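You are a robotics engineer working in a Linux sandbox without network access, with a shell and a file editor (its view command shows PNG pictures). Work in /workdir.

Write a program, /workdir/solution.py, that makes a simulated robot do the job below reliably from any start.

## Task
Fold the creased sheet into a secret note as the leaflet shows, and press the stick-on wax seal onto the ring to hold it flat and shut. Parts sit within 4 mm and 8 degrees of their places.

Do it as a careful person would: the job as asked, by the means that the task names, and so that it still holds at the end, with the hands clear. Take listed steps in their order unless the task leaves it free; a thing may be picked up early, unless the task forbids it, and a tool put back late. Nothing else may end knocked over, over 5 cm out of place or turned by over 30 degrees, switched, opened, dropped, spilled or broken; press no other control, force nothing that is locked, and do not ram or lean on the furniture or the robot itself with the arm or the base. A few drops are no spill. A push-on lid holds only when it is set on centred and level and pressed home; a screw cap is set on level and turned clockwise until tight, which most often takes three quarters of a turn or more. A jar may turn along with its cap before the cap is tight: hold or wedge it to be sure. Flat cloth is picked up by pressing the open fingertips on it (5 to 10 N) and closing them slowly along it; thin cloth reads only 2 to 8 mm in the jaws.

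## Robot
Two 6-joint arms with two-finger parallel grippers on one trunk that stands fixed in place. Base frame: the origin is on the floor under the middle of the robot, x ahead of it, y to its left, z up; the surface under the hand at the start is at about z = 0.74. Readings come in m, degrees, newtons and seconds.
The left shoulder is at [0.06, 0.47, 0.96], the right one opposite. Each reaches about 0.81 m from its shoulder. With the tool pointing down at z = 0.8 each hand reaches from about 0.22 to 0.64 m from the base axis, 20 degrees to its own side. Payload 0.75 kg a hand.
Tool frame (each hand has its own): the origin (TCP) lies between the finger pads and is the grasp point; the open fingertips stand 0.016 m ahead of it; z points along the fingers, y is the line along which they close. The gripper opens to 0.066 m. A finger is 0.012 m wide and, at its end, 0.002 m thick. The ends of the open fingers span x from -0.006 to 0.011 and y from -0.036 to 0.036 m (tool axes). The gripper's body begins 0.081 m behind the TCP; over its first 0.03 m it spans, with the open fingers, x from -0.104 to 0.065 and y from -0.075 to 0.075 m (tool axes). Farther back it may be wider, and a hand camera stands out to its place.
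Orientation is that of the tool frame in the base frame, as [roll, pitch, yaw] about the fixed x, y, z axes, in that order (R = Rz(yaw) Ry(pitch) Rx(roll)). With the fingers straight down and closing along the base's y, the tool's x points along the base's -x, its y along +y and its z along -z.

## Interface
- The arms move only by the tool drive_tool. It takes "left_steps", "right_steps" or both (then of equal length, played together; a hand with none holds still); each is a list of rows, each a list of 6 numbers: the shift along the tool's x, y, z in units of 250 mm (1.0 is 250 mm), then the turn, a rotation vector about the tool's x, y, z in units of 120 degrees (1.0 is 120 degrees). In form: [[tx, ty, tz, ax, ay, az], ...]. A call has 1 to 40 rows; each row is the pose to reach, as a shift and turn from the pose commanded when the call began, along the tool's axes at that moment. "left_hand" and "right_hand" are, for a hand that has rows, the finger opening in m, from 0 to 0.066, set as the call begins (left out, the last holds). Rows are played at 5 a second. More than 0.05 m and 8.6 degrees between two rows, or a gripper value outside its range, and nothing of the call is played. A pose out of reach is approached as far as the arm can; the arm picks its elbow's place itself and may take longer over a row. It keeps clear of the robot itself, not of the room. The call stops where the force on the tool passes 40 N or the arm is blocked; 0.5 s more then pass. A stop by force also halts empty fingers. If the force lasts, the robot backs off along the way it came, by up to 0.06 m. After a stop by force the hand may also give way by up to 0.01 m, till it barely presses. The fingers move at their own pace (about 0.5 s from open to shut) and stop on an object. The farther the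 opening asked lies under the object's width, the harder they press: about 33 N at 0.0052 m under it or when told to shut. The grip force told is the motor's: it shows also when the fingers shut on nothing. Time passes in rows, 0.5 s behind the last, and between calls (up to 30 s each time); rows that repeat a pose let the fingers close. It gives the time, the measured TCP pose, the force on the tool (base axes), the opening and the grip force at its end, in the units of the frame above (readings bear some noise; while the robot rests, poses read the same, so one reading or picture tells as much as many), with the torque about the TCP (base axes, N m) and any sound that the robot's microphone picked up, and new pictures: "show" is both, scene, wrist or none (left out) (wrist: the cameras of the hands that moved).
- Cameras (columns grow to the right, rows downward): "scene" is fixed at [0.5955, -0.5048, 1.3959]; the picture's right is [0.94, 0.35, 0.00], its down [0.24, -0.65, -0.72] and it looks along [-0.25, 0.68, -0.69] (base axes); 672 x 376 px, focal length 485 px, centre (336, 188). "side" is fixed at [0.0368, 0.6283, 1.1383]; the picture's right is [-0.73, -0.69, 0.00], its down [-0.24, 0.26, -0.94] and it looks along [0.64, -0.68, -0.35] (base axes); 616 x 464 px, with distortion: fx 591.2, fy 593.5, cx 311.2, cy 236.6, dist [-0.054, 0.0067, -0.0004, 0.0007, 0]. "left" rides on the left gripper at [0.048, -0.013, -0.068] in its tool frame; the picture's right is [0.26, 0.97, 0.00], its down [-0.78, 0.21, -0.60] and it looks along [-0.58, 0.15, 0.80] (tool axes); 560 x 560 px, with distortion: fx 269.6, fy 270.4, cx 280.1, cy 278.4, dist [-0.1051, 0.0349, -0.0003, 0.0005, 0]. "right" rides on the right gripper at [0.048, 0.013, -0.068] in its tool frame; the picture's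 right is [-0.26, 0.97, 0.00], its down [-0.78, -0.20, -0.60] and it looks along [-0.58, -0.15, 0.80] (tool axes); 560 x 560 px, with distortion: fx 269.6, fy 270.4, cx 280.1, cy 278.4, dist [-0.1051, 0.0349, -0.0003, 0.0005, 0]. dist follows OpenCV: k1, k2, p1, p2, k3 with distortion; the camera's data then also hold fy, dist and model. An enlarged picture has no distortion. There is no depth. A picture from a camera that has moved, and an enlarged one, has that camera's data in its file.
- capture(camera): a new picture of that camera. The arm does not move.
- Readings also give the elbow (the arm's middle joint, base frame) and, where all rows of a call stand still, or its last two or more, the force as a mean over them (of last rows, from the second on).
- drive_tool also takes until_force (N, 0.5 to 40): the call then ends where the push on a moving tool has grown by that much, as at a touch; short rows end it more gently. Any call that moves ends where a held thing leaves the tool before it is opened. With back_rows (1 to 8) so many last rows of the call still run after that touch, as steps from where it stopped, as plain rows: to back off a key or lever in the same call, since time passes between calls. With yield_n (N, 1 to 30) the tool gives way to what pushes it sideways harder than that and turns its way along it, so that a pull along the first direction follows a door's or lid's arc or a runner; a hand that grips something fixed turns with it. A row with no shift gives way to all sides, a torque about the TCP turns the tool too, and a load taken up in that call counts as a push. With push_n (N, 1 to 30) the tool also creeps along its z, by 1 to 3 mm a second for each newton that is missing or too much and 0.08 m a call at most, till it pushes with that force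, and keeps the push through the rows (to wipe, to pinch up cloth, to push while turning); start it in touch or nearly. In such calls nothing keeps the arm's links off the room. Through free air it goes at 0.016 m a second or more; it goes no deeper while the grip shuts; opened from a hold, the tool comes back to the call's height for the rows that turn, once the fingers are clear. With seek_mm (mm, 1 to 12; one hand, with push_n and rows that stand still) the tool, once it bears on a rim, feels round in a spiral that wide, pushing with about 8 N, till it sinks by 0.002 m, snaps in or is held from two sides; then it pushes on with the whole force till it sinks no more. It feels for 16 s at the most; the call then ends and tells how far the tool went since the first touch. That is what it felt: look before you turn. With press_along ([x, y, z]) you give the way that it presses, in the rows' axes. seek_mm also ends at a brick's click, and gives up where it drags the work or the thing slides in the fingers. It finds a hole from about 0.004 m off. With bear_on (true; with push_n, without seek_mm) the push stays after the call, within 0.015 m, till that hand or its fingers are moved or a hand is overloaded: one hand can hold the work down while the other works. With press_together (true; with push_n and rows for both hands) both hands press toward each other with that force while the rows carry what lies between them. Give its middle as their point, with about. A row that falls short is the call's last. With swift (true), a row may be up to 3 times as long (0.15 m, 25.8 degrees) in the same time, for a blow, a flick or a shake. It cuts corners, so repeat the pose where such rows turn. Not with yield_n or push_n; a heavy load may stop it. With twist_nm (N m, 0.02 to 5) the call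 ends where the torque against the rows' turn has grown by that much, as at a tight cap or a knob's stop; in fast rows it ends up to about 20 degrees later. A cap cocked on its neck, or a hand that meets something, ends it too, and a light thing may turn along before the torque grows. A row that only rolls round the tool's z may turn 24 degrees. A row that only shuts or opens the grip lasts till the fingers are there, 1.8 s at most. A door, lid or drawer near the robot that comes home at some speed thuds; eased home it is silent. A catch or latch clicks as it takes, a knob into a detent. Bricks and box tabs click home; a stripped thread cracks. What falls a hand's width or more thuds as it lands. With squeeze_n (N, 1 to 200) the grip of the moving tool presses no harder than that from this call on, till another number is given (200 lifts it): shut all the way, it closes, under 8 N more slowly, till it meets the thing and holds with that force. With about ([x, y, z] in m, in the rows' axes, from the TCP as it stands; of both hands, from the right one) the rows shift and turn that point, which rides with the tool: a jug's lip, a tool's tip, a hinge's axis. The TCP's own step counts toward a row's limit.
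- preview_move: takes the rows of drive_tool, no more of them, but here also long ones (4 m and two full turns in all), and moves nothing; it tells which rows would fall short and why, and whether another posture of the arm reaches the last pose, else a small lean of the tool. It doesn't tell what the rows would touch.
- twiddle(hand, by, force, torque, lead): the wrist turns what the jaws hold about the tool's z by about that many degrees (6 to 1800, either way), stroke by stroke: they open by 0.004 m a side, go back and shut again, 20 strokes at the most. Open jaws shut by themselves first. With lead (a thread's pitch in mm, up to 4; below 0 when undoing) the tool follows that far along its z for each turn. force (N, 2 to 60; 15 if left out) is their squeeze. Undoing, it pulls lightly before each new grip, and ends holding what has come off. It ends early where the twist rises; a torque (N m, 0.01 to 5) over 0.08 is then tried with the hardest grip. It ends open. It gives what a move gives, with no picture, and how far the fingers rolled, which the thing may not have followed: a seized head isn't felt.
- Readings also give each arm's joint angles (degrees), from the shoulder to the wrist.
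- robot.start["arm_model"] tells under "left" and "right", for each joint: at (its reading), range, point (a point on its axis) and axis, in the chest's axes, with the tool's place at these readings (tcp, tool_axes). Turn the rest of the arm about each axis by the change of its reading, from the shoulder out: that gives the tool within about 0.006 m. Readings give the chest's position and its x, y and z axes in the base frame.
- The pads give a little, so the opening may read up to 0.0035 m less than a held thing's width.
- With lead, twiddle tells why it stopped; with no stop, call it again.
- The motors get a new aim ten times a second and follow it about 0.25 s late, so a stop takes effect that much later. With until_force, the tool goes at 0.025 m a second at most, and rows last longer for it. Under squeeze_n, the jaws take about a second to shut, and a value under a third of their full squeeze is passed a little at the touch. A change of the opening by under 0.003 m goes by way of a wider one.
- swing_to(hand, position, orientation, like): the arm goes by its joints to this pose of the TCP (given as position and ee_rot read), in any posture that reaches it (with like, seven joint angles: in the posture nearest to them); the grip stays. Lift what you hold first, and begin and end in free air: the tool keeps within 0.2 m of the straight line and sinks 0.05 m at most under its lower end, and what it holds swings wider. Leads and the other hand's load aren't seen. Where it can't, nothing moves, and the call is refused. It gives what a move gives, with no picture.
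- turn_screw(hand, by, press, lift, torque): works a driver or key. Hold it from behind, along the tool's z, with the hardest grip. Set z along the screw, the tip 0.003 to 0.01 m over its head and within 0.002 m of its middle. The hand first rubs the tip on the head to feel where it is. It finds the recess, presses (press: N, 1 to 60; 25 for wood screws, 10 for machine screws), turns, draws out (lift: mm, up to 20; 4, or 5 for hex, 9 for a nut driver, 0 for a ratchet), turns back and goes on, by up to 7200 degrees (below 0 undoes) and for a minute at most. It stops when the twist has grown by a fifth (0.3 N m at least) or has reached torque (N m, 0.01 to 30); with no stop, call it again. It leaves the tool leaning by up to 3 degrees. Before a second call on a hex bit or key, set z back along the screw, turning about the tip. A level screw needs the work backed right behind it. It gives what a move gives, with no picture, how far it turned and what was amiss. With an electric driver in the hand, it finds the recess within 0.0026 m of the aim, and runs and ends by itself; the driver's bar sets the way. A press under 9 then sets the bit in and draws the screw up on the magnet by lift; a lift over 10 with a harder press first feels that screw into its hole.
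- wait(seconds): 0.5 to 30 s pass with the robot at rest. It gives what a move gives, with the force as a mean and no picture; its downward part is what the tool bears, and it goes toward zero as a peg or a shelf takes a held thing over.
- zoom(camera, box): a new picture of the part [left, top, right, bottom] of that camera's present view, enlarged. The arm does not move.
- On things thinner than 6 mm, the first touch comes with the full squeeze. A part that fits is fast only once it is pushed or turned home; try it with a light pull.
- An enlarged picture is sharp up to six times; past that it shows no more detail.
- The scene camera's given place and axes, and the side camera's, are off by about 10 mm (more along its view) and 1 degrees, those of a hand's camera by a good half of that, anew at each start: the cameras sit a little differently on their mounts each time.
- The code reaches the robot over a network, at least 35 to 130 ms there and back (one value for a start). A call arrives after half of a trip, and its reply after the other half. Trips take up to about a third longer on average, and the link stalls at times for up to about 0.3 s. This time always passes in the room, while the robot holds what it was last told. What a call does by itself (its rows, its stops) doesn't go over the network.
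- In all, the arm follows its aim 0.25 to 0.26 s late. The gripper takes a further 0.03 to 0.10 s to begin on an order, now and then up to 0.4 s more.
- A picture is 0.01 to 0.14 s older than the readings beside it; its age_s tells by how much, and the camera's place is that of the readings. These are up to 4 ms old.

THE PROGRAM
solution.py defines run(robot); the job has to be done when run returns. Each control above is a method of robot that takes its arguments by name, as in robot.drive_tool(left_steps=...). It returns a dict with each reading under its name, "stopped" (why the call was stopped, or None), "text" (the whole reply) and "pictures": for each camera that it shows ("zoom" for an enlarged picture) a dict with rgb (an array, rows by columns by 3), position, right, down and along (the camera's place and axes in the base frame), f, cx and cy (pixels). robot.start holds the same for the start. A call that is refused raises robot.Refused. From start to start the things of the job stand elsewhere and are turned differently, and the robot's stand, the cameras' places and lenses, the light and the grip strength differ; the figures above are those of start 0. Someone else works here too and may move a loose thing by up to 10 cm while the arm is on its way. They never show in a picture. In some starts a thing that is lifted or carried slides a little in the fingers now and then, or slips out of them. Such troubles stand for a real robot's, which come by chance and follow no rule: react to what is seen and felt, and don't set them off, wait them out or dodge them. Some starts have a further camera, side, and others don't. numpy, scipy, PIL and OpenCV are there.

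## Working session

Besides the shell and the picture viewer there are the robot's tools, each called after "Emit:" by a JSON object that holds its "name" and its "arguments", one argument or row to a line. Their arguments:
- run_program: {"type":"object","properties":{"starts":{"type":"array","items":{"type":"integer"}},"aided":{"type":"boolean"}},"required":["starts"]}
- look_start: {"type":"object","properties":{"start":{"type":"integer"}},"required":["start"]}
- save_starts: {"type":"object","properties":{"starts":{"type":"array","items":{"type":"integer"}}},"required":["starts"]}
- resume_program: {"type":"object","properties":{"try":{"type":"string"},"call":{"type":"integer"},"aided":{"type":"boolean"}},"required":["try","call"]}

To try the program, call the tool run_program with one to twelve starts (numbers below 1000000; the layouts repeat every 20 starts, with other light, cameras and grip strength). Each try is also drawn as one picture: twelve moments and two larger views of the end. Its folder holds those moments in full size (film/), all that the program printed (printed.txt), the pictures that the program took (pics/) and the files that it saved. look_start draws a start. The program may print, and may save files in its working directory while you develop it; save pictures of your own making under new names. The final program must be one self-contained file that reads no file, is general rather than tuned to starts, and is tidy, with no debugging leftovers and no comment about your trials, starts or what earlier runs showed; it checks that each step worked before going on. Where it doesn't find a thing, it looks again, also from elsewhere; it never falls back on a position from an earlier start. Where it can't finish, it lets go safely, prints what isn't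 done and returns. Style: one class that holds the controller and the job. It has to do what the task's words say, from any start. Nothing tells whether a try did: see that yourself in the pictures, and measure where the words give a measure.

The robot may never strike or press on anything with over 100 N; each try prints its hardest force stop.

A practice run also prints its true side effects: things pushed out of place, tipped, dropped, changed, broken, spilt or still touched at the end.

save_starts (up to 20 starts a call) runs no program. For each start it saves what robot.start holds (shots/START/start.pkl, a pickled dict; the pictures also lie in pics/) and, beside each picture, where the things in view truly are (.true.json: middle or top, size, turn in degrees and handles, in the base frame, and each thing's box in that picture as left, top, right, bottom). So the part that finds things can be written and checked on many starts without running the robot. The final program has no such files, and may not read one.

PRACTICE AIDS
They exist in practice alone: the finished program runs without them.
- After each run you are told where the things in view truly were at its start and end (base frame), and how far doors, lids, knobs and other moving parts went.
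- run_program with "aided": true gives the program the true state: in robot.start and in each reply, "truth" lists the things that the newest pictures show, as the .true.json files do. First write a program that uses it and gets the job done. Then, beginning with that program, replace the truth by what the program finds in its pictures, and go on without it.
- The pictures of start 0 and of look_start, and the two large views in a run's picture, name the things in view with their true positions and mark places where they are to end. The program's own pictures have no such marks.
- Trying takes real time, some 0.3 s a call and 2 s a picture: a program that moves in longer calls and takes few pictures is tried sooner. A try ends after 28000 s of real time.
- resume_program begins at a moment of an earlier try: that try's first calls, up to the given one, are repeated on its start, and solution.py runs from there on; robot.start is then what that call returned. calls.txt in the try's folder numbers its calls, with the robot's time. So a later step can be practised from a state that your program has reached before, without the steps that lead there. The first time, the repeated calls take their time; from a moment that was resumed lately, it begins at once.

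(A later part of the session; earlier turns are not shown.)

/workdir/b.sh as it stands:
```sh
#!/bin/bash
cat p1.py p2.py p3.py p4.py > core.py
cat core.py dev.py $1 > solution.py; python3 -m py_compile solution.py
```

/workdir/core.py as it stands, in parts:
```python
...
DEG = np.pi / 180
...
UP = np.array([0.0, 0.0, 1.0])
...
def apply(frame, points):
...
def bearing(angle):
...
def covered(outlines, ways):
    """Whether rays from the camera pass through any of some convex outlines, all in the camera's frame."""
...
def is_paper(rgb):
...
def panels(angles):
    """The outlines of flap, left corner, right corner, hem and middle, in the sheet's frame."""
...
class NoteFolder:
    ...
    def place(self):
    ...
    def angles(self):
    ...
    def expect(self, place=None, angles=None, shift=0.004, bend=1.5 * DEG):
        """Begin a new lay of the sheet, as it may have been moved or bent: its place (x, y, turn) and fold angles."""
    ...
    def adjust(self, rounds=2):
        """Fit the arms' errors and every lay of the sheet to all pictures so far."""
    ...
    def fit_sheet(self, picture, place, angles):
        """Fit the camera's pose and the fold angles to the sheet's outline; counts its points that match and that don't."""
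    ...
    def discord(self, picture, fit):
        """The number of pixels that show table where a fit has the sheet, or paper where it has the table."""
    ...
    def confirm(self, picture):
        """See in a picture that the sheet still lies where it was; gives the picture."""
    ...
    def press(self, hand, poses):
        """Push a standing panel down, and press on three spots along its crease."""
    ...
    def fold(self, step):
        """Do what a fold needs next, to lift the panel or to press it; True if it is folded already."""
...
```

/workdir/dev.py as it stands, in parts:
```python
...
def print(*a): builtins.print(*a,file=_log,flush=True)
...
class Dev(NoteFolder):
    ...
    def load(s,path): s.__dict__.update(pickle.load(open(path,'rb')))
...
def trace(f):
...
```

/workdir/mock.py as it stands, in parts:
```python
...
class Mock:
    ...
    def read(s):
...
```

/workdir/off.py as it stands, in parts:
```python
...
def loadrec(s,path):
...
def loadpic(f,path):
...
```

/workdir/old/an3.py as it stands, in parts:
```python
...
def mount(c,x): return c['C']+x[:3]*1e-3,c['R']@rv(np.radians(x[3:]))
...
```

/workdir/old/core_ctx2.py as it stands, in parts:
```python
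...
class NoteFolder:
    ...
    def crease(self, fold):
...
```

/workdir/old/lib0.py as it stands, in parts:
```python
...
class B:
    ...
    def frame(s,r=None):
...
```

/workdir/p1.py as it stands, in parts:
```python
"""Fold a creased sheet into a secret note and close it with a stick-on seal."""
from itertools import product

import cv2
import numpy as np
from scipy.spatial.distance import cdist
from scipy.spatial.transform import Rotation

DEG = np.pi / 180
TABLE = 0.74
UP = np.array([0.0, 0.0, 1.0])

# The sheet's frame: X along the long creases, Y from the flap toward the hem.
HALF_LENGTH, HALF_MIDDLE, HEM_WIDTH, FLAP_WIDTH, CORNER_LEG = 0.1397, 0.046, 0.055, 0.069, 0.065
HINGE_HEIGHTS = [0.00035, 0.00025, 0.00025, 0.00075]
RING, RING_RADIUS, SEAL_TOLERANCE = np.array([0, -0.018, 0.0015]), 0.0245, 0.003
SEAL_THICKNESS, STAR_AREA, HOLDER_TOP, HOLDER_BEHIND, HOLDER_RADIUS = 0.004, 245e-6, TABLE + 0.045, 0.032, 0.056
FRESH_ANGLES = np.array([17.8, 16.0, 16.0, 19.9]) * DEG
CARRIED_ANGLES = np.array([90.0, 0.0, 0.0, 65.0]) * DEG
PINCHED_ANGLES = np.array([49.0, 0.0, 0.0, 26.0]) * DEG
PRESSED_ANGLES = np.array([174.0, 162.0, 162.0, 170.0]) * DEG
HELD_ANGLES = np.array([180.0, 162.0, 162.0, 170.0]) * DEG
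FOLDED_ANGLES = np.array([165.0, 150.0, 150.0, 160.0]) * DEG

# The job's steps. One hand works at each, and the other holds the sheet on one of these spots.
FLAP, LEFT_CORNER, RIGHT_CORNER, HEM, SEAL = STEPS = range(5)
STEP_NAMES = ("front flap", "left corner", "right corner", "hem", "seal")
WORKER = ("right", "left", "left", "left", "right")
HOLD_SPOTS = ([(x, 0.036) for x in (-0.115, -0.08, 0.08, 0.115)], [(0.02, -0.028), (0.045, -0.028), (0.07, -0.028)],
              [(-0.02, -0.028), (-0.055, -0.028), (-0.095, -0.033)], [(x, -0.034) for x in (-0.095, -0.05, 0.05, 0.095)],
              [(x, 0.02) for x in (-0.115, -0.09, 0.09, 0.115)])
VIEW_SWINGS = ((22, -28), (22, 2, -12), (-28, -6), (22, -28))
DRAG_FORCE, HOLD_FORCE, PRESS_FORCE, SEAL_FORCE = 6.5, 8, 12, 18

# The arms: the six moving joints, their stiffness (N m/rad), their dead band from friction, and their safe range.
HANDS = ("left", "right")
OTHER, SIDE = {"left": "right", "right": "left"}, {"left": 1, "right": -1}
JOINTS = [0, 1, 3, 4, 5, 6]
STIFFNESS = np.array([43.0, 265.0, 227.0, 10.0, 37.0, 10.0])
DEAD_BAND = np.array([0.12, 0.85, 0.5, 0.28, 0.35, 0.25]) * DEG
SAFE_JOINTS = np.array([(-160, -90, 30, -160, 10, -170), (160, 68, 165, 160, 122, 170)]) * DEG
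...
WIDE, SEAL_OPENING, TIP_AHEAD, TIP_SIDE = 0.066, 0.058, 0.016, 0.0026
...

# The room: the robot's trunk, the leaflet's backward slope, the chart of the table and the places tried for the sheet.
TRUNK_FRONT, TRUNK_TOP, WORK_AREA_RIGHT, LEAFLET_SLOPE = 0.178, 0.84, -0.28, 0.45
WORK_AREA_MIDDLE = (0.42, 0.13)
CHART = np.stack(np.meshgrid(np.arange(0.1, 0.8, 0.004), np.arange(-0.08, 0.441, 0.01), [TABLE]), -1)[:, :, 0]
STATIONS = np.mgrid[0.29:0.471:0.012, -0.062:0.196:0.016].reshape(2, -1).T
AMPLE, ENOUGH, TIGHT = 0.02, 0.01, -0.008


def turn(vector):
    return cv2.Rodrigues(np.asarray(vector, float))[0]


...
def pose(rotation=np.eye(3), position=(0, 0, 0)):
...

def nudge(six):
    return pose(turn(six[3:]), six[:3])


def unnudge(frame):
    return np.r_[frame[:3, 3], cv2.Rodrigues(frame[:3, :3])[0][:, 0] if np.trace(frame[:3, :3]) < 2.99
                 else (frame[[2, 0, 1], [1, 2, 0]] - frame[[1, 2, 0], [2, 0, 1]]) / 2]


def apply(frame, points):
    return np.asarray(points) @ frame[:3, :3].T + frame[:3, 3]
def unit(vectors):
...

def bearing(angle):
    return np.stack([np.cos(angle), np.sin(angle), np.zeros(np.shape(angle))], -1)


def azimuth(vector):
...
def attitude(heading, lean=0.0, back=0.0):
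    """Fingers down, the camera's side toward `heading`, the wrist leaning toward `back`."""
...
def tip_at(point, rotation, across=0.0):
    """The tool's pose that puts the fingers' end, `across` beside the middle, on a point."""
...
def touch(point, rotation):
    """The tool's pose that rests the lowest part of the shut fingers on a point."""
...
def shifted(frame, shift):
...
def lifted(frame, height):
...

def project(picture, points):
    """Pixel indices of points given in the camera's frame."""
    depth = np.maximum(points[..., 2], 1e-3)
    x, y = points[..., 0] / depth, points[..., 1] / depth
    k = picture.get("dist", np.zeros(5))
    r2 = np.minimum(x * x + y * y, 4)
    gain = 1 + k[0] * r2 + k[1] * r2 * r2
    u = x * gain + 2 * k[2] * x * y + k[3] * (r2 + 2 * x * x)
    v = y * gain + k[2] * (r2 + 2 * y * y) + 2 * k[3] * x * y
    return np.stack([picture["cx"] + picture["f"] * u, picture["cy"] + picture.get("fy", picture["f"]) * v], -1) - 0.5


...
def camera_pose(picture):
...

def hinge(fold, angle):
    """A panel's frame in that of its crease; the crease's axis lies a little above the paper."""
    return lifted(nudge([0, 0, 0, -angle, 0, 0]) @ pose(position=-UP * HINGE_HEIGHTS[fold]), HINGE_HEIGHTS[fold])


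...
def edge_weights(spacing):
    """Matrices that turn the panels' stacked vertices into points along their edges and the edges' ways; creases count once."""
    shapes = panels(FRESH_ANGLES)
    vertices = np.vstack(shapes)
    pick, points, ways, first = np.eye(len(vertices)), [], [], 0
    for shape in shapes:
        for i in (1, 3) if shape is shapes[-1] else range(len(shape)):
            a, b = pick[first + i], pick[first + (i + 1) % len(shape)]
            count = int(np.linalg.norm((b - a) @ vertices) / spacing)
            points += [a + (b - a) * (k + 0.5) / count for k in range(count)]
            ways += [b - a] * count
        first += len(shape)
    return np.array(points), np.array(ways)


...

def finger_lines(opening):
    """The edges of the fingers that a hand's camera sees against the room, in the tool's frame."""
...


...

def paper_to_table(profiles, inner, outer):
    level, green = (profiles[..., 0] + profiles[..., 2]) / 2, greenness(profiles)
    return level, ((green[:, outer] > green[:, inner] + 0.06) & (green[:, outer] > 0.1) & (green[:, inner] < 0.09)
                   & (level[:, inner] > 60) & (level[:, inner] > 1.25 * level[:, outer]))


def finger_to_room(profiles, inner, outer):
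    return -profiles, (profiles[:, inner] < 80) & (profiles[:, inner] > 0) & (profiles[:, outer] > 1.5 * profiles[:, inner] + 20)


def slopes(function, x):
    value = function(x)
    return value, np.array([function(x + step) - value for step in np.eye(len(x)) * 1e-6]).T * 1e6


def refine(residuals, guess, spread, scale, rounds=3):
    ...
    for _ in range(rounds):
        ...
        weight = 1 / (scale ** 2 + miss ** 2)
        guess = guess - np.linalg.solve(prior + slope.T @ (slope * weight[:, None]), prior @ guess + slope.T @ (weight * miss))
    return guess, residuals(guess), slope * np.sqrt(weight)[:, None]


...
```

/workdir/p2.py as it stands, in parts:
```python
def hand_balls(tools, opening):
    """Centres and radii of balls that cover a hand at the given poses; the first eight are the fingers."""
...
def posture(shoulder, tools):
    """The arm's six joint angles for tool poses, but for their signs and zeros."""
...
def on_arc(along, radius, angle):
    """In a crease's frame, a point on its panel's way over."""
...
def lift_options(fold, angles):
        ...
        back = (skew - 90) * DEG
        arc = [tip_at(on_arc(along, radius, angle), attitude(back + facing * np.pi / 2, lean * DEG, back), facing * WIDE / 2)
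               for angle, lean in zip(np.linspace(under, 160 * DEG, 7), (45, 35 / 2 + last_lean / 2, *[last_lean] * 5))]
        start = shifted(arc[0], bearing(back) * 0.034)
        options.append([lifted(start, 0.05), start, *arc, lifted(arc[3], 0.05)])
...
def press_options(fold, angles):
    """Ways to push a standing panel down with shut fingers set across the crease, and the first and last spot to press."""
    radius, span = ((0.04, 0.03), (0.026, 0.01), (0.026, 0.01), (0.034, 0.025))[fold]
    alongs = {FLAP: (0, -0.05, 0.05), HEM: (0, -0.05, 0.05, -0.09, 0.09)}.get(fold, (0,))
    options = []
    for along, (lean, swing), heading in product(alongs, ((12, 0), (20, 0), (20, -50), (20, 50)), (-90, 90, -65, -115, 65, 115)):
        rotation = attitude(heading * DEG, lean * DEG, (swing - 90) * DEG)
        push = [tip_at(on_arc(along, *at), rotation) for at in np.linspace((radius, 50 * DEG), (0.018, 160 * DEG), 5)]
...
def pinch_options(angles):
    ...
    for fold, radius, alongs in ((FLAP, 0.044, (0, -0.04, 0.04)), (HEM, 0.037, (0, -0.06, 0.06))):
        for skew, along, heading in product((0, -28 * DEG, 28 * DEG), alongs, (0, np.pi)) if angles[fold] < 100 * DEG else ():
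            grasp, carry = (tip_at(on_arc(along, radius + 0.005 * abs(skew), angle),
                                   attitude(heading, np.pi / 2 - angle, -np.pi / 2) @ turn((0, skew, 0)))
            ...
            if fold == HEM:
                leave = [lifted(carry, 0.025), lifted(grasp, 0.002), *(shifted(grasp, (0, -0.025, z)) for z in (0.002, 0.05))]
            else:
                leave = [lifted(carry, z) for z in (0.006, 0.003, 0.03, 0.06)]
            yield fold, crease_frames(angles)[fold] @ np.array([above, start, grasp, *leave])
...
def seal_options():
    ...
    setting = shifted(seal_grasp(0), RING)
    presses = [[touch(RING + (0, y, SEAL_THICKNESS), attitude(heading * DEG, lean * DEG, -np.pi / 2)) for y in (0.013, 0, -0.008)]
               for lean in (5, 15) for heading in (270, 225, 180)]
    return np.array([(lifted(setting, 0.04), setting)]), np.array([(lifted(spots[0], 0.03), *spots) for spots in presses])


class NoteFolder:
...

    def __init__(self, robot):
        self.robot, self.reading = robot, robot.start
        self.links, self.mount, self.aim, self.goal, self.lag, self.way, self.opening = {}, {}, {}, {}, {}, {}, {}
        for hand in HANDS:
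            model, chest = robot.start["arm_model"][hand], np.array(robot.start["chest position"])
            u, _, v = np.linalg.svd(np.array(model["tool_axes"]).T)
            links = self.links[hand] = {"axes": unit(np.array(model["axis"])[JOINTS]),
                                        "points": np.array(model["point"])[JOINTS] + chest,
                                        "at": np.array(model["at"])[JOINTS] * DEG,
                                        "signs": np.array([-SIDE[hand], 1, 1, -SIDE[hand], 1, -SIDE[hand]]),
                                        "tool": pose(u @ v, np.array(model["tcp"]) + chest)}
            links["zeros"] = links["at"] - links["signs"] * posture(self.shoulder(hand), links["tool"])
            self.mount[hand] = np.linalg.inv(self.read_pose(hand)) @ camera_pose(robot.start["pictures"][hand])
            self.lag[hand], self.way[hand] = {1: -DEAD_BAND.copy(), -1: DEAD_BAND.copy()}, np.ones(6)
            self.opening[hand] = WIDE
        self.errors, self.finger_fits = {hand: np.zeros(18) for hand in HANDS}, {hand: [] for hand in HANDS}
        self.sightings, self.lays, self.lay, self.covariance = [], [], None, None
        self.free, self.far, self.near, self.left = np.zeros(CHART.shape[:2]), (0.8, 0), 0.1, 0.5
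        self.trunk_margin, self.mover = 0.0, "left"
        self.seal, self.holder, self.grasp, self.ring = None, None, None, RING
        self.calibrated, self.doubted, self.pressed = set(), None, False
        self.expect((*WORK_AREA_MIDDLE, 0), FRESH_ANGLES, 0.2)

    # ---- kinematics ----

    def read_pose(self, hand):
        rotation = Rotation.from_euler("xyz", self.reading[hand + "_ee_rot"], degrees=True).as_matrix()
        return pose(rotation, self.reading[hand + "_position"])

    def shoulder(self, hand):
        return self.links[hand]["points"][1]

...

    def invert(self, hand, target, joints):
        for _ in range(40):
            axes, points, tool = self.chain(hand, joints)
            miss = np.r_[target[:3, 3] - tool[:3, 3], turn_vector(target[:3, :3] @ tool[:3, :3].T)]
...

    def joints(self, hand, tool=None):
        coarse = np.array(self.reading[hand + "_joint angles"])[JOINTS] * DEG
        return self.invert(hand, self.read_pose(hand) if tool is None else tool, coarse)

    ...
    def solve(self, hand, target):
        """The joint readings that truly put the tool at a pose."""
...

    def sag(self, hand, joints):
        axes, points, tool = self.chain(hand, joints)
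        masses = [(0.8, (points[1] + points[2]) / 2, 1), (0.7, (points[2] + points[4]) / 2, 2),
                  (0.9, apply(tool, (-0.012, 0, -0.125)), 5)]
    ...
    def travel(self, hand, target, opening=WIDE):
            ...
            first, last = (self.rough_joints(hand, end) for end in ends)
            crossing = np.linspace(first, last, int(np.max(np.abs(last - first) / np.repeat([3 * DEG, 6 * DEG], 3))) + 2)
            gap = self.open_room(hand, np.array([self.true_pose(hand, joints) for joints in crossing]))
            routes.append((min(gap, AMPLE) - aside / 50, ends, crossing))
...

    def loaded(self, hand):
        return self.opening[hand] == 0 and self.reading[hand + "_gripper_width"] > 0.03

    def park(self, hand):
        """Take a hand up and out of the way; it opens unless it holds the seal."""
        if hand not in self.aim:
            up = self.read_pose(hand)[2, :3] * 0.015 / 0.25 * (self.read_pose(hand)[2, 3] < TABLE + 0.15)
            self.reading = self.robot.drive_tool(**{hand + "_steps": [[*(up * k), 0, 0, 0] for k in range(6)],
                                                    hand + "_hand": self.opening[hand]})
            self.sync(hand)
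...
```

```bash
cd /workdir && cat > t33.py <<'E'
exec(open('off.py').read())
import copy,os
rng=np.random.default_rng(int(sys.argv[2])); res=[]
for d in sorted(glob.glob('runs/%s_*'%sys.argv[1]))[int(sys.argv[2])::2]:
    s=int(d.split('start')[1]); calls=[l.split() for l in open(d+'/calls.txt')]
    pics=sorted(p[:-4] for p in glob.glob(d+'/pics/*.png') if not os.path.basename(p).startswith('000'))
    caps=[float(c[1]) for c in calls if c[3]=='capture']; assert len(caps)==len(pics),(len(caps),len(pics))
    for l in open(d+'/marks.txt'):
        _,name,t=l.split(); k=np.searchsorted(caps,float(t)+0.5)
        if k>=len(pics): continue
        f0=loadrec(s,f'{d}/{name}.pkl'); p=loadpic(f0,pics[k]); true=f0.place()
        for _ in range(6):
            f=copy.copy(f0); f.__dict__.update(copy.deepcopy({k:v for k,v in f0.__dict__.items() if k not in('robot','reading')}))
            r=rng.uniform(0.008,0.1); delta=r*bearing(rng.uniform(0,7))+UP*rng.normal()*6*DEG*(rng.random()<0.5)
            for lay in f.lays: lay['now'][:3]+=0
            f.lays.append({'now':f.lay['now']+np.r_[delta,0,0,0,0],'prior':f.lay['now']+np.r_[delta,0,0,0,0],'spread':np.r_[0.001,0.001,0.008,[DEG]*4]}); f.lay=f.lays[-1]; f.adjust(1)
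            try:
                f.confirm(dict(p)); e=np.hypot(*(f.place()-true)[:2])
                if e>0.004:
                    g=f.fit_sheet(p,f.place(),f.angles()); print('MISSED',s,name,os.path.basename(pics[k]),delta*[1e3,1e3,1/DEG],'left %.0f'%(e*1e3),g['matched'],g['missed'])
                res.append(e>0.004)
            except RuntimeError: res.append(0)
print(sum(res),len(res))
E
(python3 t33.py 050 0 > o0.txt 2>&1 &  python3 t33.py 050 1 > o1.txt 2>&1; wait); cat o0.txt o1.txt | cut -c1-120 | tail -70
```

```text
MISSED 113 f0_79 056_left [ 25.4 -23.7  -2.2] left 34 201 0
MISSED 113 f1_351 209_right [ 2.9 11.4  8.3] left 12 64 16
MISSED 113 f1_351 209_right [-0.8  9.8  9.3] left 10 63 18
MISSED 113 f2_435 253_left [48.4 67.5  0. ] left 83 0 1
MISSED 113 f2_435 253_left [-23.1  72.9   0. ] left 76 0 18
MISSED 113 f2_528 305_right [31.3 -6.1  2.6] left 32 80 29
MISSED 113 f2_528 305_right [-11.1  80.9   0. ] left 82 0 0
MISSED 113 f3_682 378_right [6.6 9.  0. ] left 6 99 9
MISSED 113 f3_682 378_right [ 6.2 -6.4  0.2] left 5 99 9
MISSED 113 seal_904 509_right [-31.4  18.1  -2. ] left 36 110 24
MISSED 115 f0_85 057_left [-1.2 13.1  0. ] left 13 40 0
MISSED 115 f0_85 057_left [-8.6 13.6  1.8] left 16 38 0
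MISSED 115 f1_308 180_left [-58.7  73.1   0. ] left 94 0 16
MISSED 115 f1_308 180_left [-18.9  72.5   0. ] left 75 0 14
MISSED 115 f2_488 278_left [-7.4 -3.8  0. ] left 6 77 0
MISSED 115 f3_675 377_right [-27.1   0.2   1.9] left 27 90 41
MISSED 115 f3_675 377_right [ 5.3 -9.9  0. ] left 7 176 0
MISSED 115 f3_675 377_right [ 9.4 -6.3  0. ] left 7 176 0
MISSED 115 f3_745 409_right [-17.2  89.2 -12.3] left 91 0 16
MISSED 115 f3_745 409_right [-18.1  -4.1   0. ] left 19 94 19
MISSED 115 seal_985 548_right [38.8  5.8  4.5] left 39 105 50
41 360
MISSED 101 f0_89 060_right [-36.1   6.5  -3.2] left 37 107 40
MISSED 101 f2_424 236_right [-67.6   8.4   0. ] left 68 89 38
MISSED 101 f2_424 236_right [-13.1  98.8  -0.7] left 100 0 14
MISSED 101 f2_424 236_right [-41.8   8.3   2.8] left 43 96 36
MISSED 101 f3_641 340_right [-26.1  96.4   0. ] left 100 0 14
MISSED 101 seal_725 380_left [13.4  6.6  0. ] left 15 71 33
MISSED 104 f0_95 067_left [ -8.2 -14.4   0.6] left 16 206 0
MISSED 104 f0_95 067_left [-20.2   9.6   1.5] left 22 206 0
MISSED 104 f0_95 067_left [-27.1   6.6   0. ] left 27 206 0
MISSED 104 f1_278 163_right [22.7  3.8  0. ] left 23 71 23
MISSED 104 f2_512 290_right [-57.4   8.6   0. ] left 58 69 24
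MISSED 104 f3_669 373_right [-29.4  12.5  -1.2] left 32 97 36
MISSED 104 f3_669 373_right [-32.8   6.6   0. ] left 33 96 33
MISSED 104 seal_901 514_right [-42.6  -2.3   1.6] left 43 97 25
MISSED 106 f0_83 058_left [4. 9. 0.] left 9 68 0
MISSED 106 f0_83 058_left [ 11.9 -20.2  -2.7] left 23 68 0
MISSED 106 f0_158 109_right [-20.4   3.5   1.5] left 19 86 1
MISSED 106 f0_321 191_left [10.5 -5.7  0. ] left 10 133 16
MISSED 106 f1_400 236_right [21.2 11.5 -9. ] left 24 55 20
MISSED 106 f1_546 310_right [0.7 8.3 0.8] left 6 92 5
MISSED 110 f0_79 058_left [32.4 -1.2 -3.4] left 32 102 44
MISSED 110 f0_79 058_left [-5.9  6.7  0. ] left 9 132 1
MISSED 110 f0_79 058_left [ 41.9 -11.9  -6. ] left 44 101 43
MISSED 110 f0_79 058_left [23.2 10.7 -4.6] left 26 100 41
MISSED 110 f0_79 058_left [28.7 14.9 -2.2] left 32 103 44
MISSED 110 f1_326 199_right [ 3.6 21.6 -1.6] left 22 77 24
MISSED 110 f3_599 347_right [-49.3 -11.2   0. ] left 51 87 22
MISSED 110 seal_876 501_right [-50.3  -6.2  -1.4] left 51 104 25
MISSED 114 f0_78 058_left [-4.9  8.  -0.2] left 9 86 1
MISSED 114 f0_199 119_left [10.5  3.5  0. ] left 9 125 10
MISSED 114 f1_268 161_left [-17.3  10.3   0. ] left 20 78 33
MISSED 114 f1_349 208_right [29.5  1.3  0. ] left 28 70 11
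MISSED 114 f2_511 296_right [-52.6   0.2  -1. ] left 53 80 23
MISSED 114 f2_511 296_right [-10.4  -5.    0. ] left 7 104 16
MISSED 114 f2_511 296_right [ 88.6   0.2 -10.3] left 89 79 30
MISSED 114 f3_652 367_right [-8.  94.5  0. ] left 95 0 0
MISSED 114 seal_869 493_right [-84.5 -11.7   0. ] left 85 84 20
MISSED 114 seal_869 493_right [46.7  6.5 -1. ] left 47 107 33
MISSED 116 f0_89 061_right [17.3 15.   4.2] left 22 61 1
MISSED 116 f0_281 167_left [  6. -13.   0.] left 12 118 5
MISSED 116 f1_354 210_left [38.9  0.  -2.1] left 39 59 12
MISSED 116 f1_354 210_left [51.1  0.8  0. ] left 51 56 20
MISSED 116 f1_441 258_right [-8.1 97.1  0.6] left 97 0 15
MISSED 116 f2_634 365_left [-16.2 -13.7   0. ] left 21 69 26
MISSED 116 f3_824 471_right [9.1 0.1 2.3] left 6 155 15
MISSED 116 seal_1023 593_right [63.3 -8.1  0. ] left 64 101 40
MISSED 116 seal_1023 593_right [-60.6  -2.8   0. ] left 61 98 22
47 378
```

```bash
cd /workdir && cat > t34.py <<'E'
exec(open('off.py').read())
import copy,os
rng=np.random.default_rng(int(sys.argv[2])); out=[]
def area(f,p,g):
    f.discord(p,g); im=p['image'][::2,::2]
    sheet=covered([apply(g["view"], shape) for shape in panels(g["angles"])], p["rays"])
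    K=np.ones((5,5),'u1')
    a=cv2.erode((sheet&p['table']).astype('u1'),K).sum()*4
    b=cv2.erode((~sheet&p['paper']&is_paper(im)).astype('u1'),K).sum()*4
    return f.discord(p,g),a,b
for d in sorted(sum([glob.glob('runs/%s_*'%r) for r in sys.argv[1].split(',')],[]))[int(sys.argv[2])::2]:
    s=int(d.split('start')[1]); calls=[l.split() for l in open(d+'/calls.txt')]
    pics=sorted(p[:-4] for p in glob.glob(d+'/pics/*.png') if not os.path.basename(p).startswith('000'))
    caps=[float(c[1]) for c in calls if c[3]=='capture']
    log=open(d+'/log.txt').read().split('\n')
    for l in open(d+'/marks.txt'):
        _,name,t=l.split(); k=np.searchsorted(caps,float(t)+0.5)
        if k>=len(pics): continue
        f0=loadrec(s,f'{d}/{name}.pkl')
        after=[x for x in log if x.startswith('t') and float(x.split()[0][1:])>float(t)+1]
        for j in (0,1) if 'bring' in after[0] else (0,):
            p=loadpic(f0,pics[k+j]); true=f0.place()
            for i in range(4):
                f=copy.copy(f0); f.__dict__.update(copy.deepcopy({k:v for k,v in f0.__dict__.items() if k not in('robot','reading')}))
                r=rng.uniform(0.015,0.1)*(i>0); delta=r*bearing(rng.uniform(0,7))+UP*rng.normal()*6*DEG*(rng.random()<0.5)*(i>0)
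                an=f.angles()
                if j and name.startswith('seal'): an[:]=179*DEG
                f.expect(true+delta,an,0.004 if j else 0.001,(5 if j else 1)*DEG); q=dict(p)
                g=f.fit_sheet(q,f.place(),f.angles()); A=area(f,q,g)
                try: f.confirm(q); ok=np.hypot(*(f.place()-true)[:2])
                except RuntimeError: ok=-1
                out.append((s,name,pics[k+j],r,ok,g['matched'],g['missed'],*A))
pickle.dump(out,open('o%s.pkl'%sys.argv[2],'wb'))
E
(OMP_NUM_THREADS=1 python3 t34.py 045,050 0 > o0.txt 2>&1 &  OMP_NUM_THREADS=1 python3 t34.py 045,050 1 > o1.txt 2>&1; wait); cat o0.txt o1.txt | tail; python3 - <<'E'
import pickle,numpy as np
o=pickle.load(open('/workdir/o0.pkl','rb'))+pickle.load(open('/workdir/o1.pkl','rb'))
t=[x for x in o if x[3]==0]; m=[x for x in o if x[3]>0]; un=[x for x in m if x[4]>0.008]
print(len(t),len(m),len(un))
for k,n in ((7,'discord'),(8,'bare'),(9,'extra')):
    print(n,'true',np.percentile([x[k] for x in t],[50,90,97,99,100]),'unnoticed',np.percentile([x[k] for x in un],[10,25,50,75]))
for th in (300,600,1000,2000,4000): print(th,sum(x[8]+x[9]>th for x in t),sum(x[8]+x[9]<=th for x in un))
for x in sorted(t,key=lambda x:-x[8]-x[9])[:14]: print(x[1:3],round(x[4],3),x[5:])
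print([x[1:3] for x in t if x[4]<0])
E
```

```text
Traceback (most recent call last):
  File "/workdir/t34.py", line 21, in <module>
    for j in (0,1) if 'bring' in after[0] else (0,):
                                 ~~~~~^^^
IndexError: list index out of rangeTraceback (most recent call last):
  File "<stdin>", line 2, in <module>
FileNotFoundError: [Errno 2] No such file or directory: '/workdir/o1.pkl'
```

```bash
cd /workdir && sed -i "s/if 'bring' in after\[0\]/if after and 'bring' in after[0]/" t34.py && OMP_NUM_THREADS=1 python3 t34.py 045,050 1 2>&1 | tail -3; cat > t35.py <<'E'
import pickle,numpy as np
o=pickle.load(open('/workdir/o0.pkl','rb'))+pickle.load(open('/workdir/o1.pkl','rb'))
t=[x for x in o if x[3]==0]; m=[x for x in o if x[3]>0]; un=[x for x in m if x[4]>0.008]
print(len(t),len(m),len(un))
for k,n in ((7,'discord'),(8,'bare'),(9,'extra')):
    print(n,'true',np.percentile([x[k] for x in t],[50,90,97,99,100]),'unnoticed',np.percentile([x[k] for x in un],[10,25,50,75]))
for th in (300,600,1000,2000,4000): print(th,sum(x[8]+x[9]>th for x in t),sum(x[8]+x[9]<=th for x in un))
for x in sorted(t,key=lambda x:-x[8]-x[9])[:14]: print(x[1:3],round(x[4],3),[int(v) for v in x[5:]])
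print([x[1:3] for x in t if x[4]<0])
E
python3 t35.py
```

```text
417 1251 124
discord true [ 1564.  12628.  18560.8 25166.4 28912. ] unnoticed [ 1390.4  3904.   8984.  25663. ]
bare true [   0.     99.2   842.88 1598.08 1796.  ] unnoticed [   0.    0.   78. 1553.]
extra true [   0.     20.    536.96 1218.08 3052.  ] unnoticed [   0.    0.  704. 9123.]
300 44 38
600 29 44
1000 18 46
2000 2 61
4000 0 72
('f0_83', 'runs/045_start80/pics/058_left') 0.0 [30, 0, 612, 0, 0]
('f0_250', 'runs/045_start80/pics/143_left') 0.0 [31, 0, 2828, 0, 0]
('f1_328', 'runs/045_start80/pics/189_left') 0.0 [45, 0, 1372, 0, 0]
('f1_416', 'runs/045_start80/pics/238_right') 0.001 [74, 0, 484, 0, 0]
('f1_416', 'runs/045_start80/pics/244_left') 0.002 [41, 0, 432, 0, 0]
('f2_510', 'runs/045_start80/pics/289_right') 0.001 [80, 6, 732, 0, 0]
('f2_510', 'runs/045_start80/pics/294_left') 0.001 [45, 0, 3172, 0, 0]
('f2_574', 'runs/045_start80/pics/317_right') 0.001 [82, 4, 908, 0, 0]
('f2_574', 'runs/045_start80/pics/329_left') 0.002 [46, 0, 1028, 0, 0]
('f3_659', 'runs/045_start80/pics/362_right') 0.001 [85, 0, 460, 0, 0]
('f3_659', 'runs/045_start80/pics/366_left') 0.002 [145, 0, 4000, 0, 0]
('f3_725', 'runs/045_start80/pics/391_right') 0.001 [74, 1, 720, 0, 0]
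('seal_813', 'runs/045_start80/pics/435_left') 0.0 [75, 1, 528, 0, 0]
('f0_93', 'runs/045_start84/pics/065_left') 0.0 [208, 0, 1304, 0, 0]
[('f1_366', 'runs/045_start88/pics/208_left')]/workdir/t35.py:8: RuntimeWarning: overflow encountered in scalar subtract
  for x in sorted(t,key=lambda x:-x[8]-x[9])[:14]: print(x[1:3],round(x[4],3),[int(v) for v in x[5:]])
/workdir/t35.py:8: RuntimeWarning: overflow encountered in scalar negative
  for x in sorted(t,key=lambda x:-x[8]-x[9])[:14]: print(x[1:3],round(x[4],3),[int(v) for v in x[5:]])
```

```bash
cd /workdir; python3 -m pyflakes core.py 2>&1 | head; python3 -m black --version 2>&1 | head -1; wc -l p?.py; for f in p1 p2 p3 p4; do awk -v f=$f 'length>120{print f":"NR":"length}' $f.py; done | tr '\n' ' '; python3 - <<'E'
import ast,re,collections
src=open('/workdir/core.py').read(); t=ast.parse(src)
names=[n.name for n in ast.walk(t) if isinstance(n,ast.FunctionDef)]+re.findall(r'\b[A-Z][A-Z_]{1,}\b',src)
print([n for n in set(names) if len(re.findall(r'\b'+n+r'\b',src))<2])
print([n.name for n in ast.walk(t) if isinstance(n,ast.FunctionDef) and not ast.get_docstring(n)])
E
```

```text
python3.13: No module named pyflakes
python3.13: No module named black
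  304 p1.py
  339 p2.py
  369 p3.py
  353 p4.py
 1365 total
p1:30:121 p1:230:128 p1:280:129 p1:294:127 p2:65:125 p2:73:123 p2:77:129 p2:89:126 p2:96:126 p2:110:130 p2:112:122 p2:312:121 p3:53:132 p3:58:124 p3:74:124 p3:88:122 p3:128:124 p3:147:122 p3:156:135 p3:171:137 p3:179:122 p3:190:133 p3:222:121 p3:235:121 p3:249:126 p3:262:131 p3:295:125 p3:300:128 p3:314:129 p3:333:126 p3:335:133 p3:354:126 p3:358:136 p4:5:125 p4:8:123 p4:13:123 p4:43:132 p4:79:122 p4:88:126 p4:96:128 p4:99:125 p4:103:125 p4:117:126 p4:143:123 p4:249:126 p4:285:121 ['__init__', 'INTER_LINEAR']
['turn', 'turn_vector', 'pose', 'nudge', 'unnudge', 'apply', 'unit', 'wrap', 'bearing', 'azimuth', 'place_of', 'stations', 'shifted', 'lifted', 'camera_pose', 'greenness', 'is_table', 'is_paper', 'paper_to_table', 'finger_to_room', 'slopes', 'parked', 'run', '__init__', 'read_pose', 'shoulder', 'invert', 'joints', 'base_error', 'true_camera', 'sag', 'rise', 'grip', 'loaded', 'shoot', 'place', 'angles', 'sheet', 'sighting_miss', 'before_leaflet', 'stands', 'seal_miss', 'stand_back', 'run', 'edges', 'shapes', 'residuals']
```

```bash
cd /workdir && mkdir -p old/v050 && cp p?.py old/v050/ && cat > tidy1.py <<'E'
def sub(fn,a,b):
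    s=open(fn).read(); assert s.count(a)==1,(fn,a,s.count(a)); open(fn,'w').write(s.replace(a,b))
s=open('p1.py').read()
head='''"""Fold a creased sheet into a secret note and close it with a stick-on seal.

The hand cameras fit a model of the hinged sheet to its outline. That gives the sheet's place, its fold angles and
the errors of both arms. For each step the sheet is moved to where there is room, one hand holds it down and the
other works; then a new look decides whether the step is done or has to be repeated.
"""
from itertools import product

import cv2
import numpy as np
from scipy.spatial.distance import cdist
from scipy.spatial.transform import Rotation

DEG = np.pi / 180
TABLE = 0.74
UP = np.array([0.0, 0.0, 1.0])

# The sheet, in its own frame: x along the long creases, y from the flap toward the hem.
HALF_LENGTH, HALF_MIDDLE, HEM_WIDTH, FLAP_WIDTH, CORNER_LEG = 0.1397, 0.046, 0.055, 0.069, 0.065
HINGE_HEIGHTS = [0.00035, 0.00025, 0.00025, 0.00075]
RING, RING_RADIUS = np.array([0, -0.018, 0.0015]), 0.0245

# The angles of flap, left corner, right corner and hem in their various states.
FRESH_ANGLES = np.array([17.8, 16.0, 16.0, 19.9]) * DEG
CARRIED_ANGLES = np.array([90.0, 0.0, 0.0, 65.0]) * DEG
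PINCHED_ANGLES = np.array([49.0, 0.0, 0.0, 26.0]) * DEG
PRESSED_ANGLES = np.array([174.0, 162.0, 162.0, 170.0]) * DEG
HELD_ANGLES = np.array([180.0, 162.0, 162.0, 170.0]) * DEG
FOLDED_ANGLES = np.array([165.0, 150.0, 150.0, 160.0]) * DEG
SEALED_ANGLE = 175 * DEG

# The seal and its holder.
SEAL_THICKNESS, STAR_AREA, SEAL_TOLERANCE = 0.004, 245e-6, 0.003
HOLDER_TOP, HOLDER_BEHIND, HOLDER_RADIUS = TABLE + 0.045, 0.032, 0.056

# The job's steps: the hand that works, the spots where the other may hold the sheet, and views that show each fold.
FLAP, LEFT_CORNER, RIGHT_CORNER, HEM, SEAL = STEPS = range(5)
STEP_NAMES = ("front flap", "left corner", "right corner", "hem", "seal")
WORKER = ("right", "left", "left", "left", "right")
HOLD_SPOTS = ([(x, 0.036) for x in (-0.115, -0.08, 0.08, 0.115)],
              [(0.02, -0.028), (0.045, -0.028), (0.07, -0.028)],
              [(-0.02, -0.028), (-0.055, -0.028), (-0.095, -0.033)],
              [(x, -0.034) for x in (-0.095, -0.05, 0.05, 0.095)],
              [(x, 0.02) for x in (-0.115, -0.09, 0.09, 0.115)])
VIEW_SWINGS = ((22, -28), (22, 2, -12), (-28, -6), (22, -28))
DRAG_FORCE, HOLD_FORCE, PRESS_FORCE, SEAL_FORCE = 6.5, 8, 12, 18
ATTEMPTS = 10

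'''
s=head+s[s.index('# The arms: the six'):]
open('p1.py','w').write(s)
f='p1.py'
sub(f,'''# The room: the robot's trunk, the leaflet's backward slope, the chart of the table and the places tried for the sheet.
''','''# The room: the robot's trunk, the leaflet's backward slope, a grid over the table, and places to put the sheet.
''')
sub(f,'''AMPLE, ENOUGH, TIGHT = 0.02, 0.01, -0.008
''','''
# Grades of room around the balls that cover a hand; as these are too large, a slight overlap still passes.
AMPLE, ENOUGH, TIGHT = 0.02, 0.01, -0.008


# ---- geometry ----
''')
sub(f,'''def turn(vector):
''','''def turn(vector):
    """The rotation matrix of a rotation vector."""
''')
sub(f,'''def nudge(six):
''','''def nudge(six):
    """The pose given by a shift and a rotation vector."""
''')
sub(f,'''def unnudge(frame):
    return np.r_[frame[:3, 3], cv2.Rodrigues(frame[:3, :3])[0][:, 0] if np.trace(frame[:3, :3]) < 2.99
                 else (frame[[2, 0, 1], [1, 2, 0]] - frame[[1, 2, 0], [2, 0, 1]]) / 2]
''','''def unnudge(frame):
    """A pose's shift and rotation vector, smooth also for the smallest turns."""
    if np.trace(frame[:3, :3]) < 2.99:
        return np.r_[frame[:3, 3], cv2.Rodrigues(frame[:3, :3])[0][:, 0]]
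    return np.r_[frame[:3, 3], (frame[[2, 0, 1], [1, 2, 0]] - frame[[1, 2, 0], [2, 0, 1]]) / 2]
''')
sub(f,'''def bearing(angle):
''','''def bearing(angle):
    """The level unit vector with this azimuth."""
''')
sub(f,'''def project(picture, points):''','''# ---- pictures and fitting ----

def project(picture, points):''')
sub(f,'''def hinge(fold, angle):''','''# ---- the sheet's shape ----

def hinge(fold, angle):''')
sub(f,'''    """Matrices that turn the panels' stacked vertices into points along their edges and the edges' ways; creases count once."""''',
'''    """Matrices that turn the panels' stacked vertices into points along their edges, and into the edges' ways."""''')
sub(f,'''def paper_to_table(profiles, inner, outer):
''','''def paper_to_table(profiles, inner, outer):
    """For colour profiles, their level and where they pass from paper to table."""
''')
sub(f,'''    return -profiles, (profiles[:, inner] < 80) & (profiles[:, inner] > 0) & (profiles[:, outer] > 1.5 * profiles[:, inner] + 20)
''','''    """For grey profiles, their darkness and where they pass from a finger to something brighter."""
    finger, beyond = profiles[:, inner], profiles[:, outer]
    return -profiles, (finger < 80) & (finger > 0) & (beyond > 1.5 * finger + 20)
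''')
sub(f,'''def slopes(function, x):
''','''def slopes(function, x):
    """A function's value and its Jacobian."""
''')
sub(f,'''        guess = guess - np.linalg.solve(prior + slope.T @ (slope * weight[:, None]), prior @ guess + slope.T @ (weight * miss))
''','''        information = prior + slope.T @ (slope * weight[:, None])
        guess = guess - np.linalg.solve(information, prior @ guess + slope.T @ (weight * miss))
''')
# order: move the sheet's shape section behind the fitting helpers
s=open(f).read()
a=s.index("# ---- the sheet's shape ----"); b=s.index('def finger_lines')
shape=s[a:b]; s=s[:a]+s[b:]
s=s.rstrip('\n')+'\n\n\n'+shape
open(f,'w').write(s)

f='p2.py'
sub(f,'def hand_balls(tools, opening):','# ---- the hands, and the moves they can make ----\n\ndef hand_balls(tools, opening):')
sub(f,'''    arc = [tip_at(on_arc(along, radius, angle), attitude(back + facing * np.pi / 2, lean * DEG, back), facing * WIDE / 2)
               for angle, lean in zip(np.linspace(under, 160 * DEG, 7), (45, 35 / 2 + last_lean / 2, *[last_lean] * 5))]
''','''    leans = np.array([45, (35 + last_lean) / 2, *[last_lean] * 5]) * DEG
        arc = [tip_at(on_arc(along, radius, angle), attitude(back + facing * np.pi / 2, lean, back), facing * WIDE / 2)
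               for angle, lean in zip(np.linspace(under, 160 * DEG, 7), leans)]
''')
sub(f,'''    """Ways to push a standing panel down with shut fingers set across the crease, and the first and last spot to press."""''',
'''    """Ways to push a standing panel down with shut fingers, and the first and last spot to press on its crease."""''')
sub(f,'''    options = []
    for along, (lean, swing), heading in product(alongs, ((12, 0), (20, 0), (20, -50), (20, 50)), (-90, 90, -65, -115, 65, 115)):
''','''    leans, headings, options = ((12, 0), (20, 0), (20, -50), (20, 50)), (-90, 90, -65, -115, 65, 115), []
    for along, (lean, swing), heading in product(alongs, leans, headings):
''')
sub(f,'''        for skew, along, heading in product((0, -28 * DEG, 28 * DEG), alongs, (0, np.pi)) if angles[fold] < 100 * DEG else ():
''','''        if angles[fold] >= 100 * DEG:
            continue
        for skew, along, heading in product((0, -28 * DEG, 28 * DEG), alongs, (0, np.pi)):
''')
sub(f,'''                leave = [lifted(carry, 0.025), lifted(grasp, 0.002), *(shifted(grasp, (0, -0.025, z)) for z in (0.002, 0.05))]
''','''                leave = [lifted(carry, 0.025), lifted(grasp, 0.002),
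                         shifted(grasp, (0, -0.025, 0.002)), shifted(grasp, (0, -0.025, 0.05))]
''')
sub(f,'''    presses = [[touch(RING + (0, y, SEAL_THICKNESS), attitude(heading * DEG, lean * DEG, -np.pi / 2)) for y in (0.013, 0, -0.008)]
               for lean in (5, 15) for heading in (270, 225, 180)]
    return np.array([(lifted(setting, 0.04), setting)]), np.array([(lifted(spots[0], 0.03), *spots) for spots in presses])
''','''    presses = [[touch(RING + (0, y, SEAL_THICKNESS), attitude(heading * DEG, lean * DEG, -np.pi / 2))
                for y in (0.013, 0, -0.008)] for lean in (5, 15) for heading in (270, 225, 180)]
    return (np.array([(lifted(setting, 0.04), setting)]),
            np.array([(lifted(spots[0], 0.03), *spots) for spots in presses]))
''')
sub(f,'''            crossing = np.linspace(first, last, int(np.max(np.abs(last - first) / np.repeat([3 * DEG, 6 * DEG], 3))) + 2)
''','''            count = int(np.max(np.abs(last - first) / np.repeat([3 * DEG, 6 * DEG], 3))) + 2
            crossing = np.linspace(first, last, count)
''')
s=open(f).read(); a=s.index('    def __init__'); b=s.index('    # ---- kinematics')
s=s[:a]+'''    def __init__(self, robot):
        self.robot, self.reading = robot, robot.start
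        self.troubles = (RuntimeError, ValueError, robot.Refused)

        # Each arm: its build, its camera's mount, and the estimate of its errors.
        self.links, self.mount = {}, {}
        for hand in HANDS:
            self.read_build(hand)
        self.errors = {hand: np.zeros(18) for hand in HANDS}
        self.finger_fits = {hand: [] for hand in HANDS}
        self.calibrated = set()

        # Each arm's motion: the joints as commanded and as wanted, the way they last went, their lag for either way.
        self.aim, self.goal, self.mover = {}, {}, "left"
        self.way = {hand: np.ones(6) for hand in HANDS}
        self.lag = {hand: {1: -DEAD_BAND, -1: DEAD_BAND.copy()} for hand in HANDS}
        self.opening = {hand: WIDE for hand in HANDS}

        # The table: where it is bare, its bounds, and the room added after the arm came near the trunk.
        self.free = np.zeros(CHART.shape[:2])
        self.far, self.near, self.left, self.trunk_margin = (0.8, 0), 0.1, 0.5, 0.0

        # The seal: its frame, where it was taken from, its holder, the tool's pose on it, and the ring it goes to.
        self.seal, self.seal_home, self.holder, self.grasp, self.ring = None, None, None, None, RING
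        self.pressed = False

        # The sheet: its sightings, the ways it has lain, and the fold whose angle is in doubt.
        self.sightings, self.lays, self.lay, self.covariance, self.doubted = [], [], None, None, None
        self.expect((*WORK_AREA_MIDDLE, 0), FRESH_ANGLES, 0.2)

'''+s[b:]
open(f,'w').write(s)
sub(f,'''    def read_pose(self, hand):''','''    def read_build(self, hand):
        """Take an arm's links and its camera's mount from the first readings."""
        model, chest = self.reading["arm_model"][hand], np.array(self.reading["chest position"])
        u, _, v = np.linalg.svd(np.array(model["tool_axes"]).T)
        links = self.links[hand] = {"axes": unit(np.array(model["axis"])[JOINTS]),
                                    "points": np.array(model["point"])[JOINTS] + chest,
                                    "at": np.array(model["at"])[JOINTS] * DEG,
                                    "signs": np.array([-SIDE[hand], 1, 1, -SIDE[hand], 1, -SIDE[hand]]),
                                    "tool": pose(u @ v, np.array(model["tcp"]) + chest)}
        links["zeros"] = links["at"] - links["signs"] * posture(self.shoulder(hand), links["tool"])
        self.mount[hand] = np.linalg.inv(self.read_pose(hand)) @ camera_pose(self.reading["pictures"][hand])

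    def read_pose(self, hand):''')
sub(f,'''    def invert(self, hand, target, joints):
''','''    def invert(self, hand, target, joints):
        """The joint angles, near the given ones, at which the motors tell a pose."""
''')
sub(f,'''    def joints(self, hand, tool=None):
''','''    def joints(self, hand, tool=None):
        """The joint readings, made fine by means of the tool's reading."""
''')
sub(f,'''    def sag(self, hand, joints):
''','''    def sag(self, hand, joints):
        """How far the joints give way under the arm's weight."""
''')
sub(f,'''    def loaded(self, hand):
''','''    def loaded(self, hand):
        """Whether a hand holds the seal."""
''')
sub(f,'''        """Take a hand up and out of the way; it opens unless it holds the seal."""
        if hand not in self.aim:
            up = self.read_pose(hand)[2, :3] * 0.015 / 0.25 * (self.read_pose(hand)[2, 3] < TABLE + 0.15)
''','''        """Take a hand up and out of the way; it opens unless it holds the seal."""
        if hand not in self.aim:
            tool = self.read_pose(hand)
            up = tool[2, :3] * 0.015 / 0.25 * (tool[2, 3] < TABLE + 0.15)
''')
E
python3 tidy1.py && ./b.sh && for f in p1 p2; do awk -v f=$f 'length>120{print f":"NR":"$0}' $f.py; done; grep -n "leans = np.array" -B3 -A4 p2.py
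```

```text
64-    under, options = max(angles[fold] - 12 * DEG, 0.4 * angles[fold], 0.002 / radius), []
65-    for along, skew, facing, last_lean in product(alongs, skews, (1, -1), (25, 40)):
66-        back = (skew - 90) * DEG
67:        leans = np.array([45, (35 + last_lean) / 2, *[last_lean] * 5]) * DEG
68-        arc = [tip_at(on_arc(along, radius, angle), attitude(back + facing * np.pi / 2, lean, back), facing * WIDE / 2)
69-               for angle, lean in zip(np.linspace(under, 160 * DEG, 7), leans)]
70-        start = shifted(arc[0], bearing(back) * 0.034)
71-        options.append([lifted(start, 0.05), start, *arc, lifted(arc[3], 0.05)])
```

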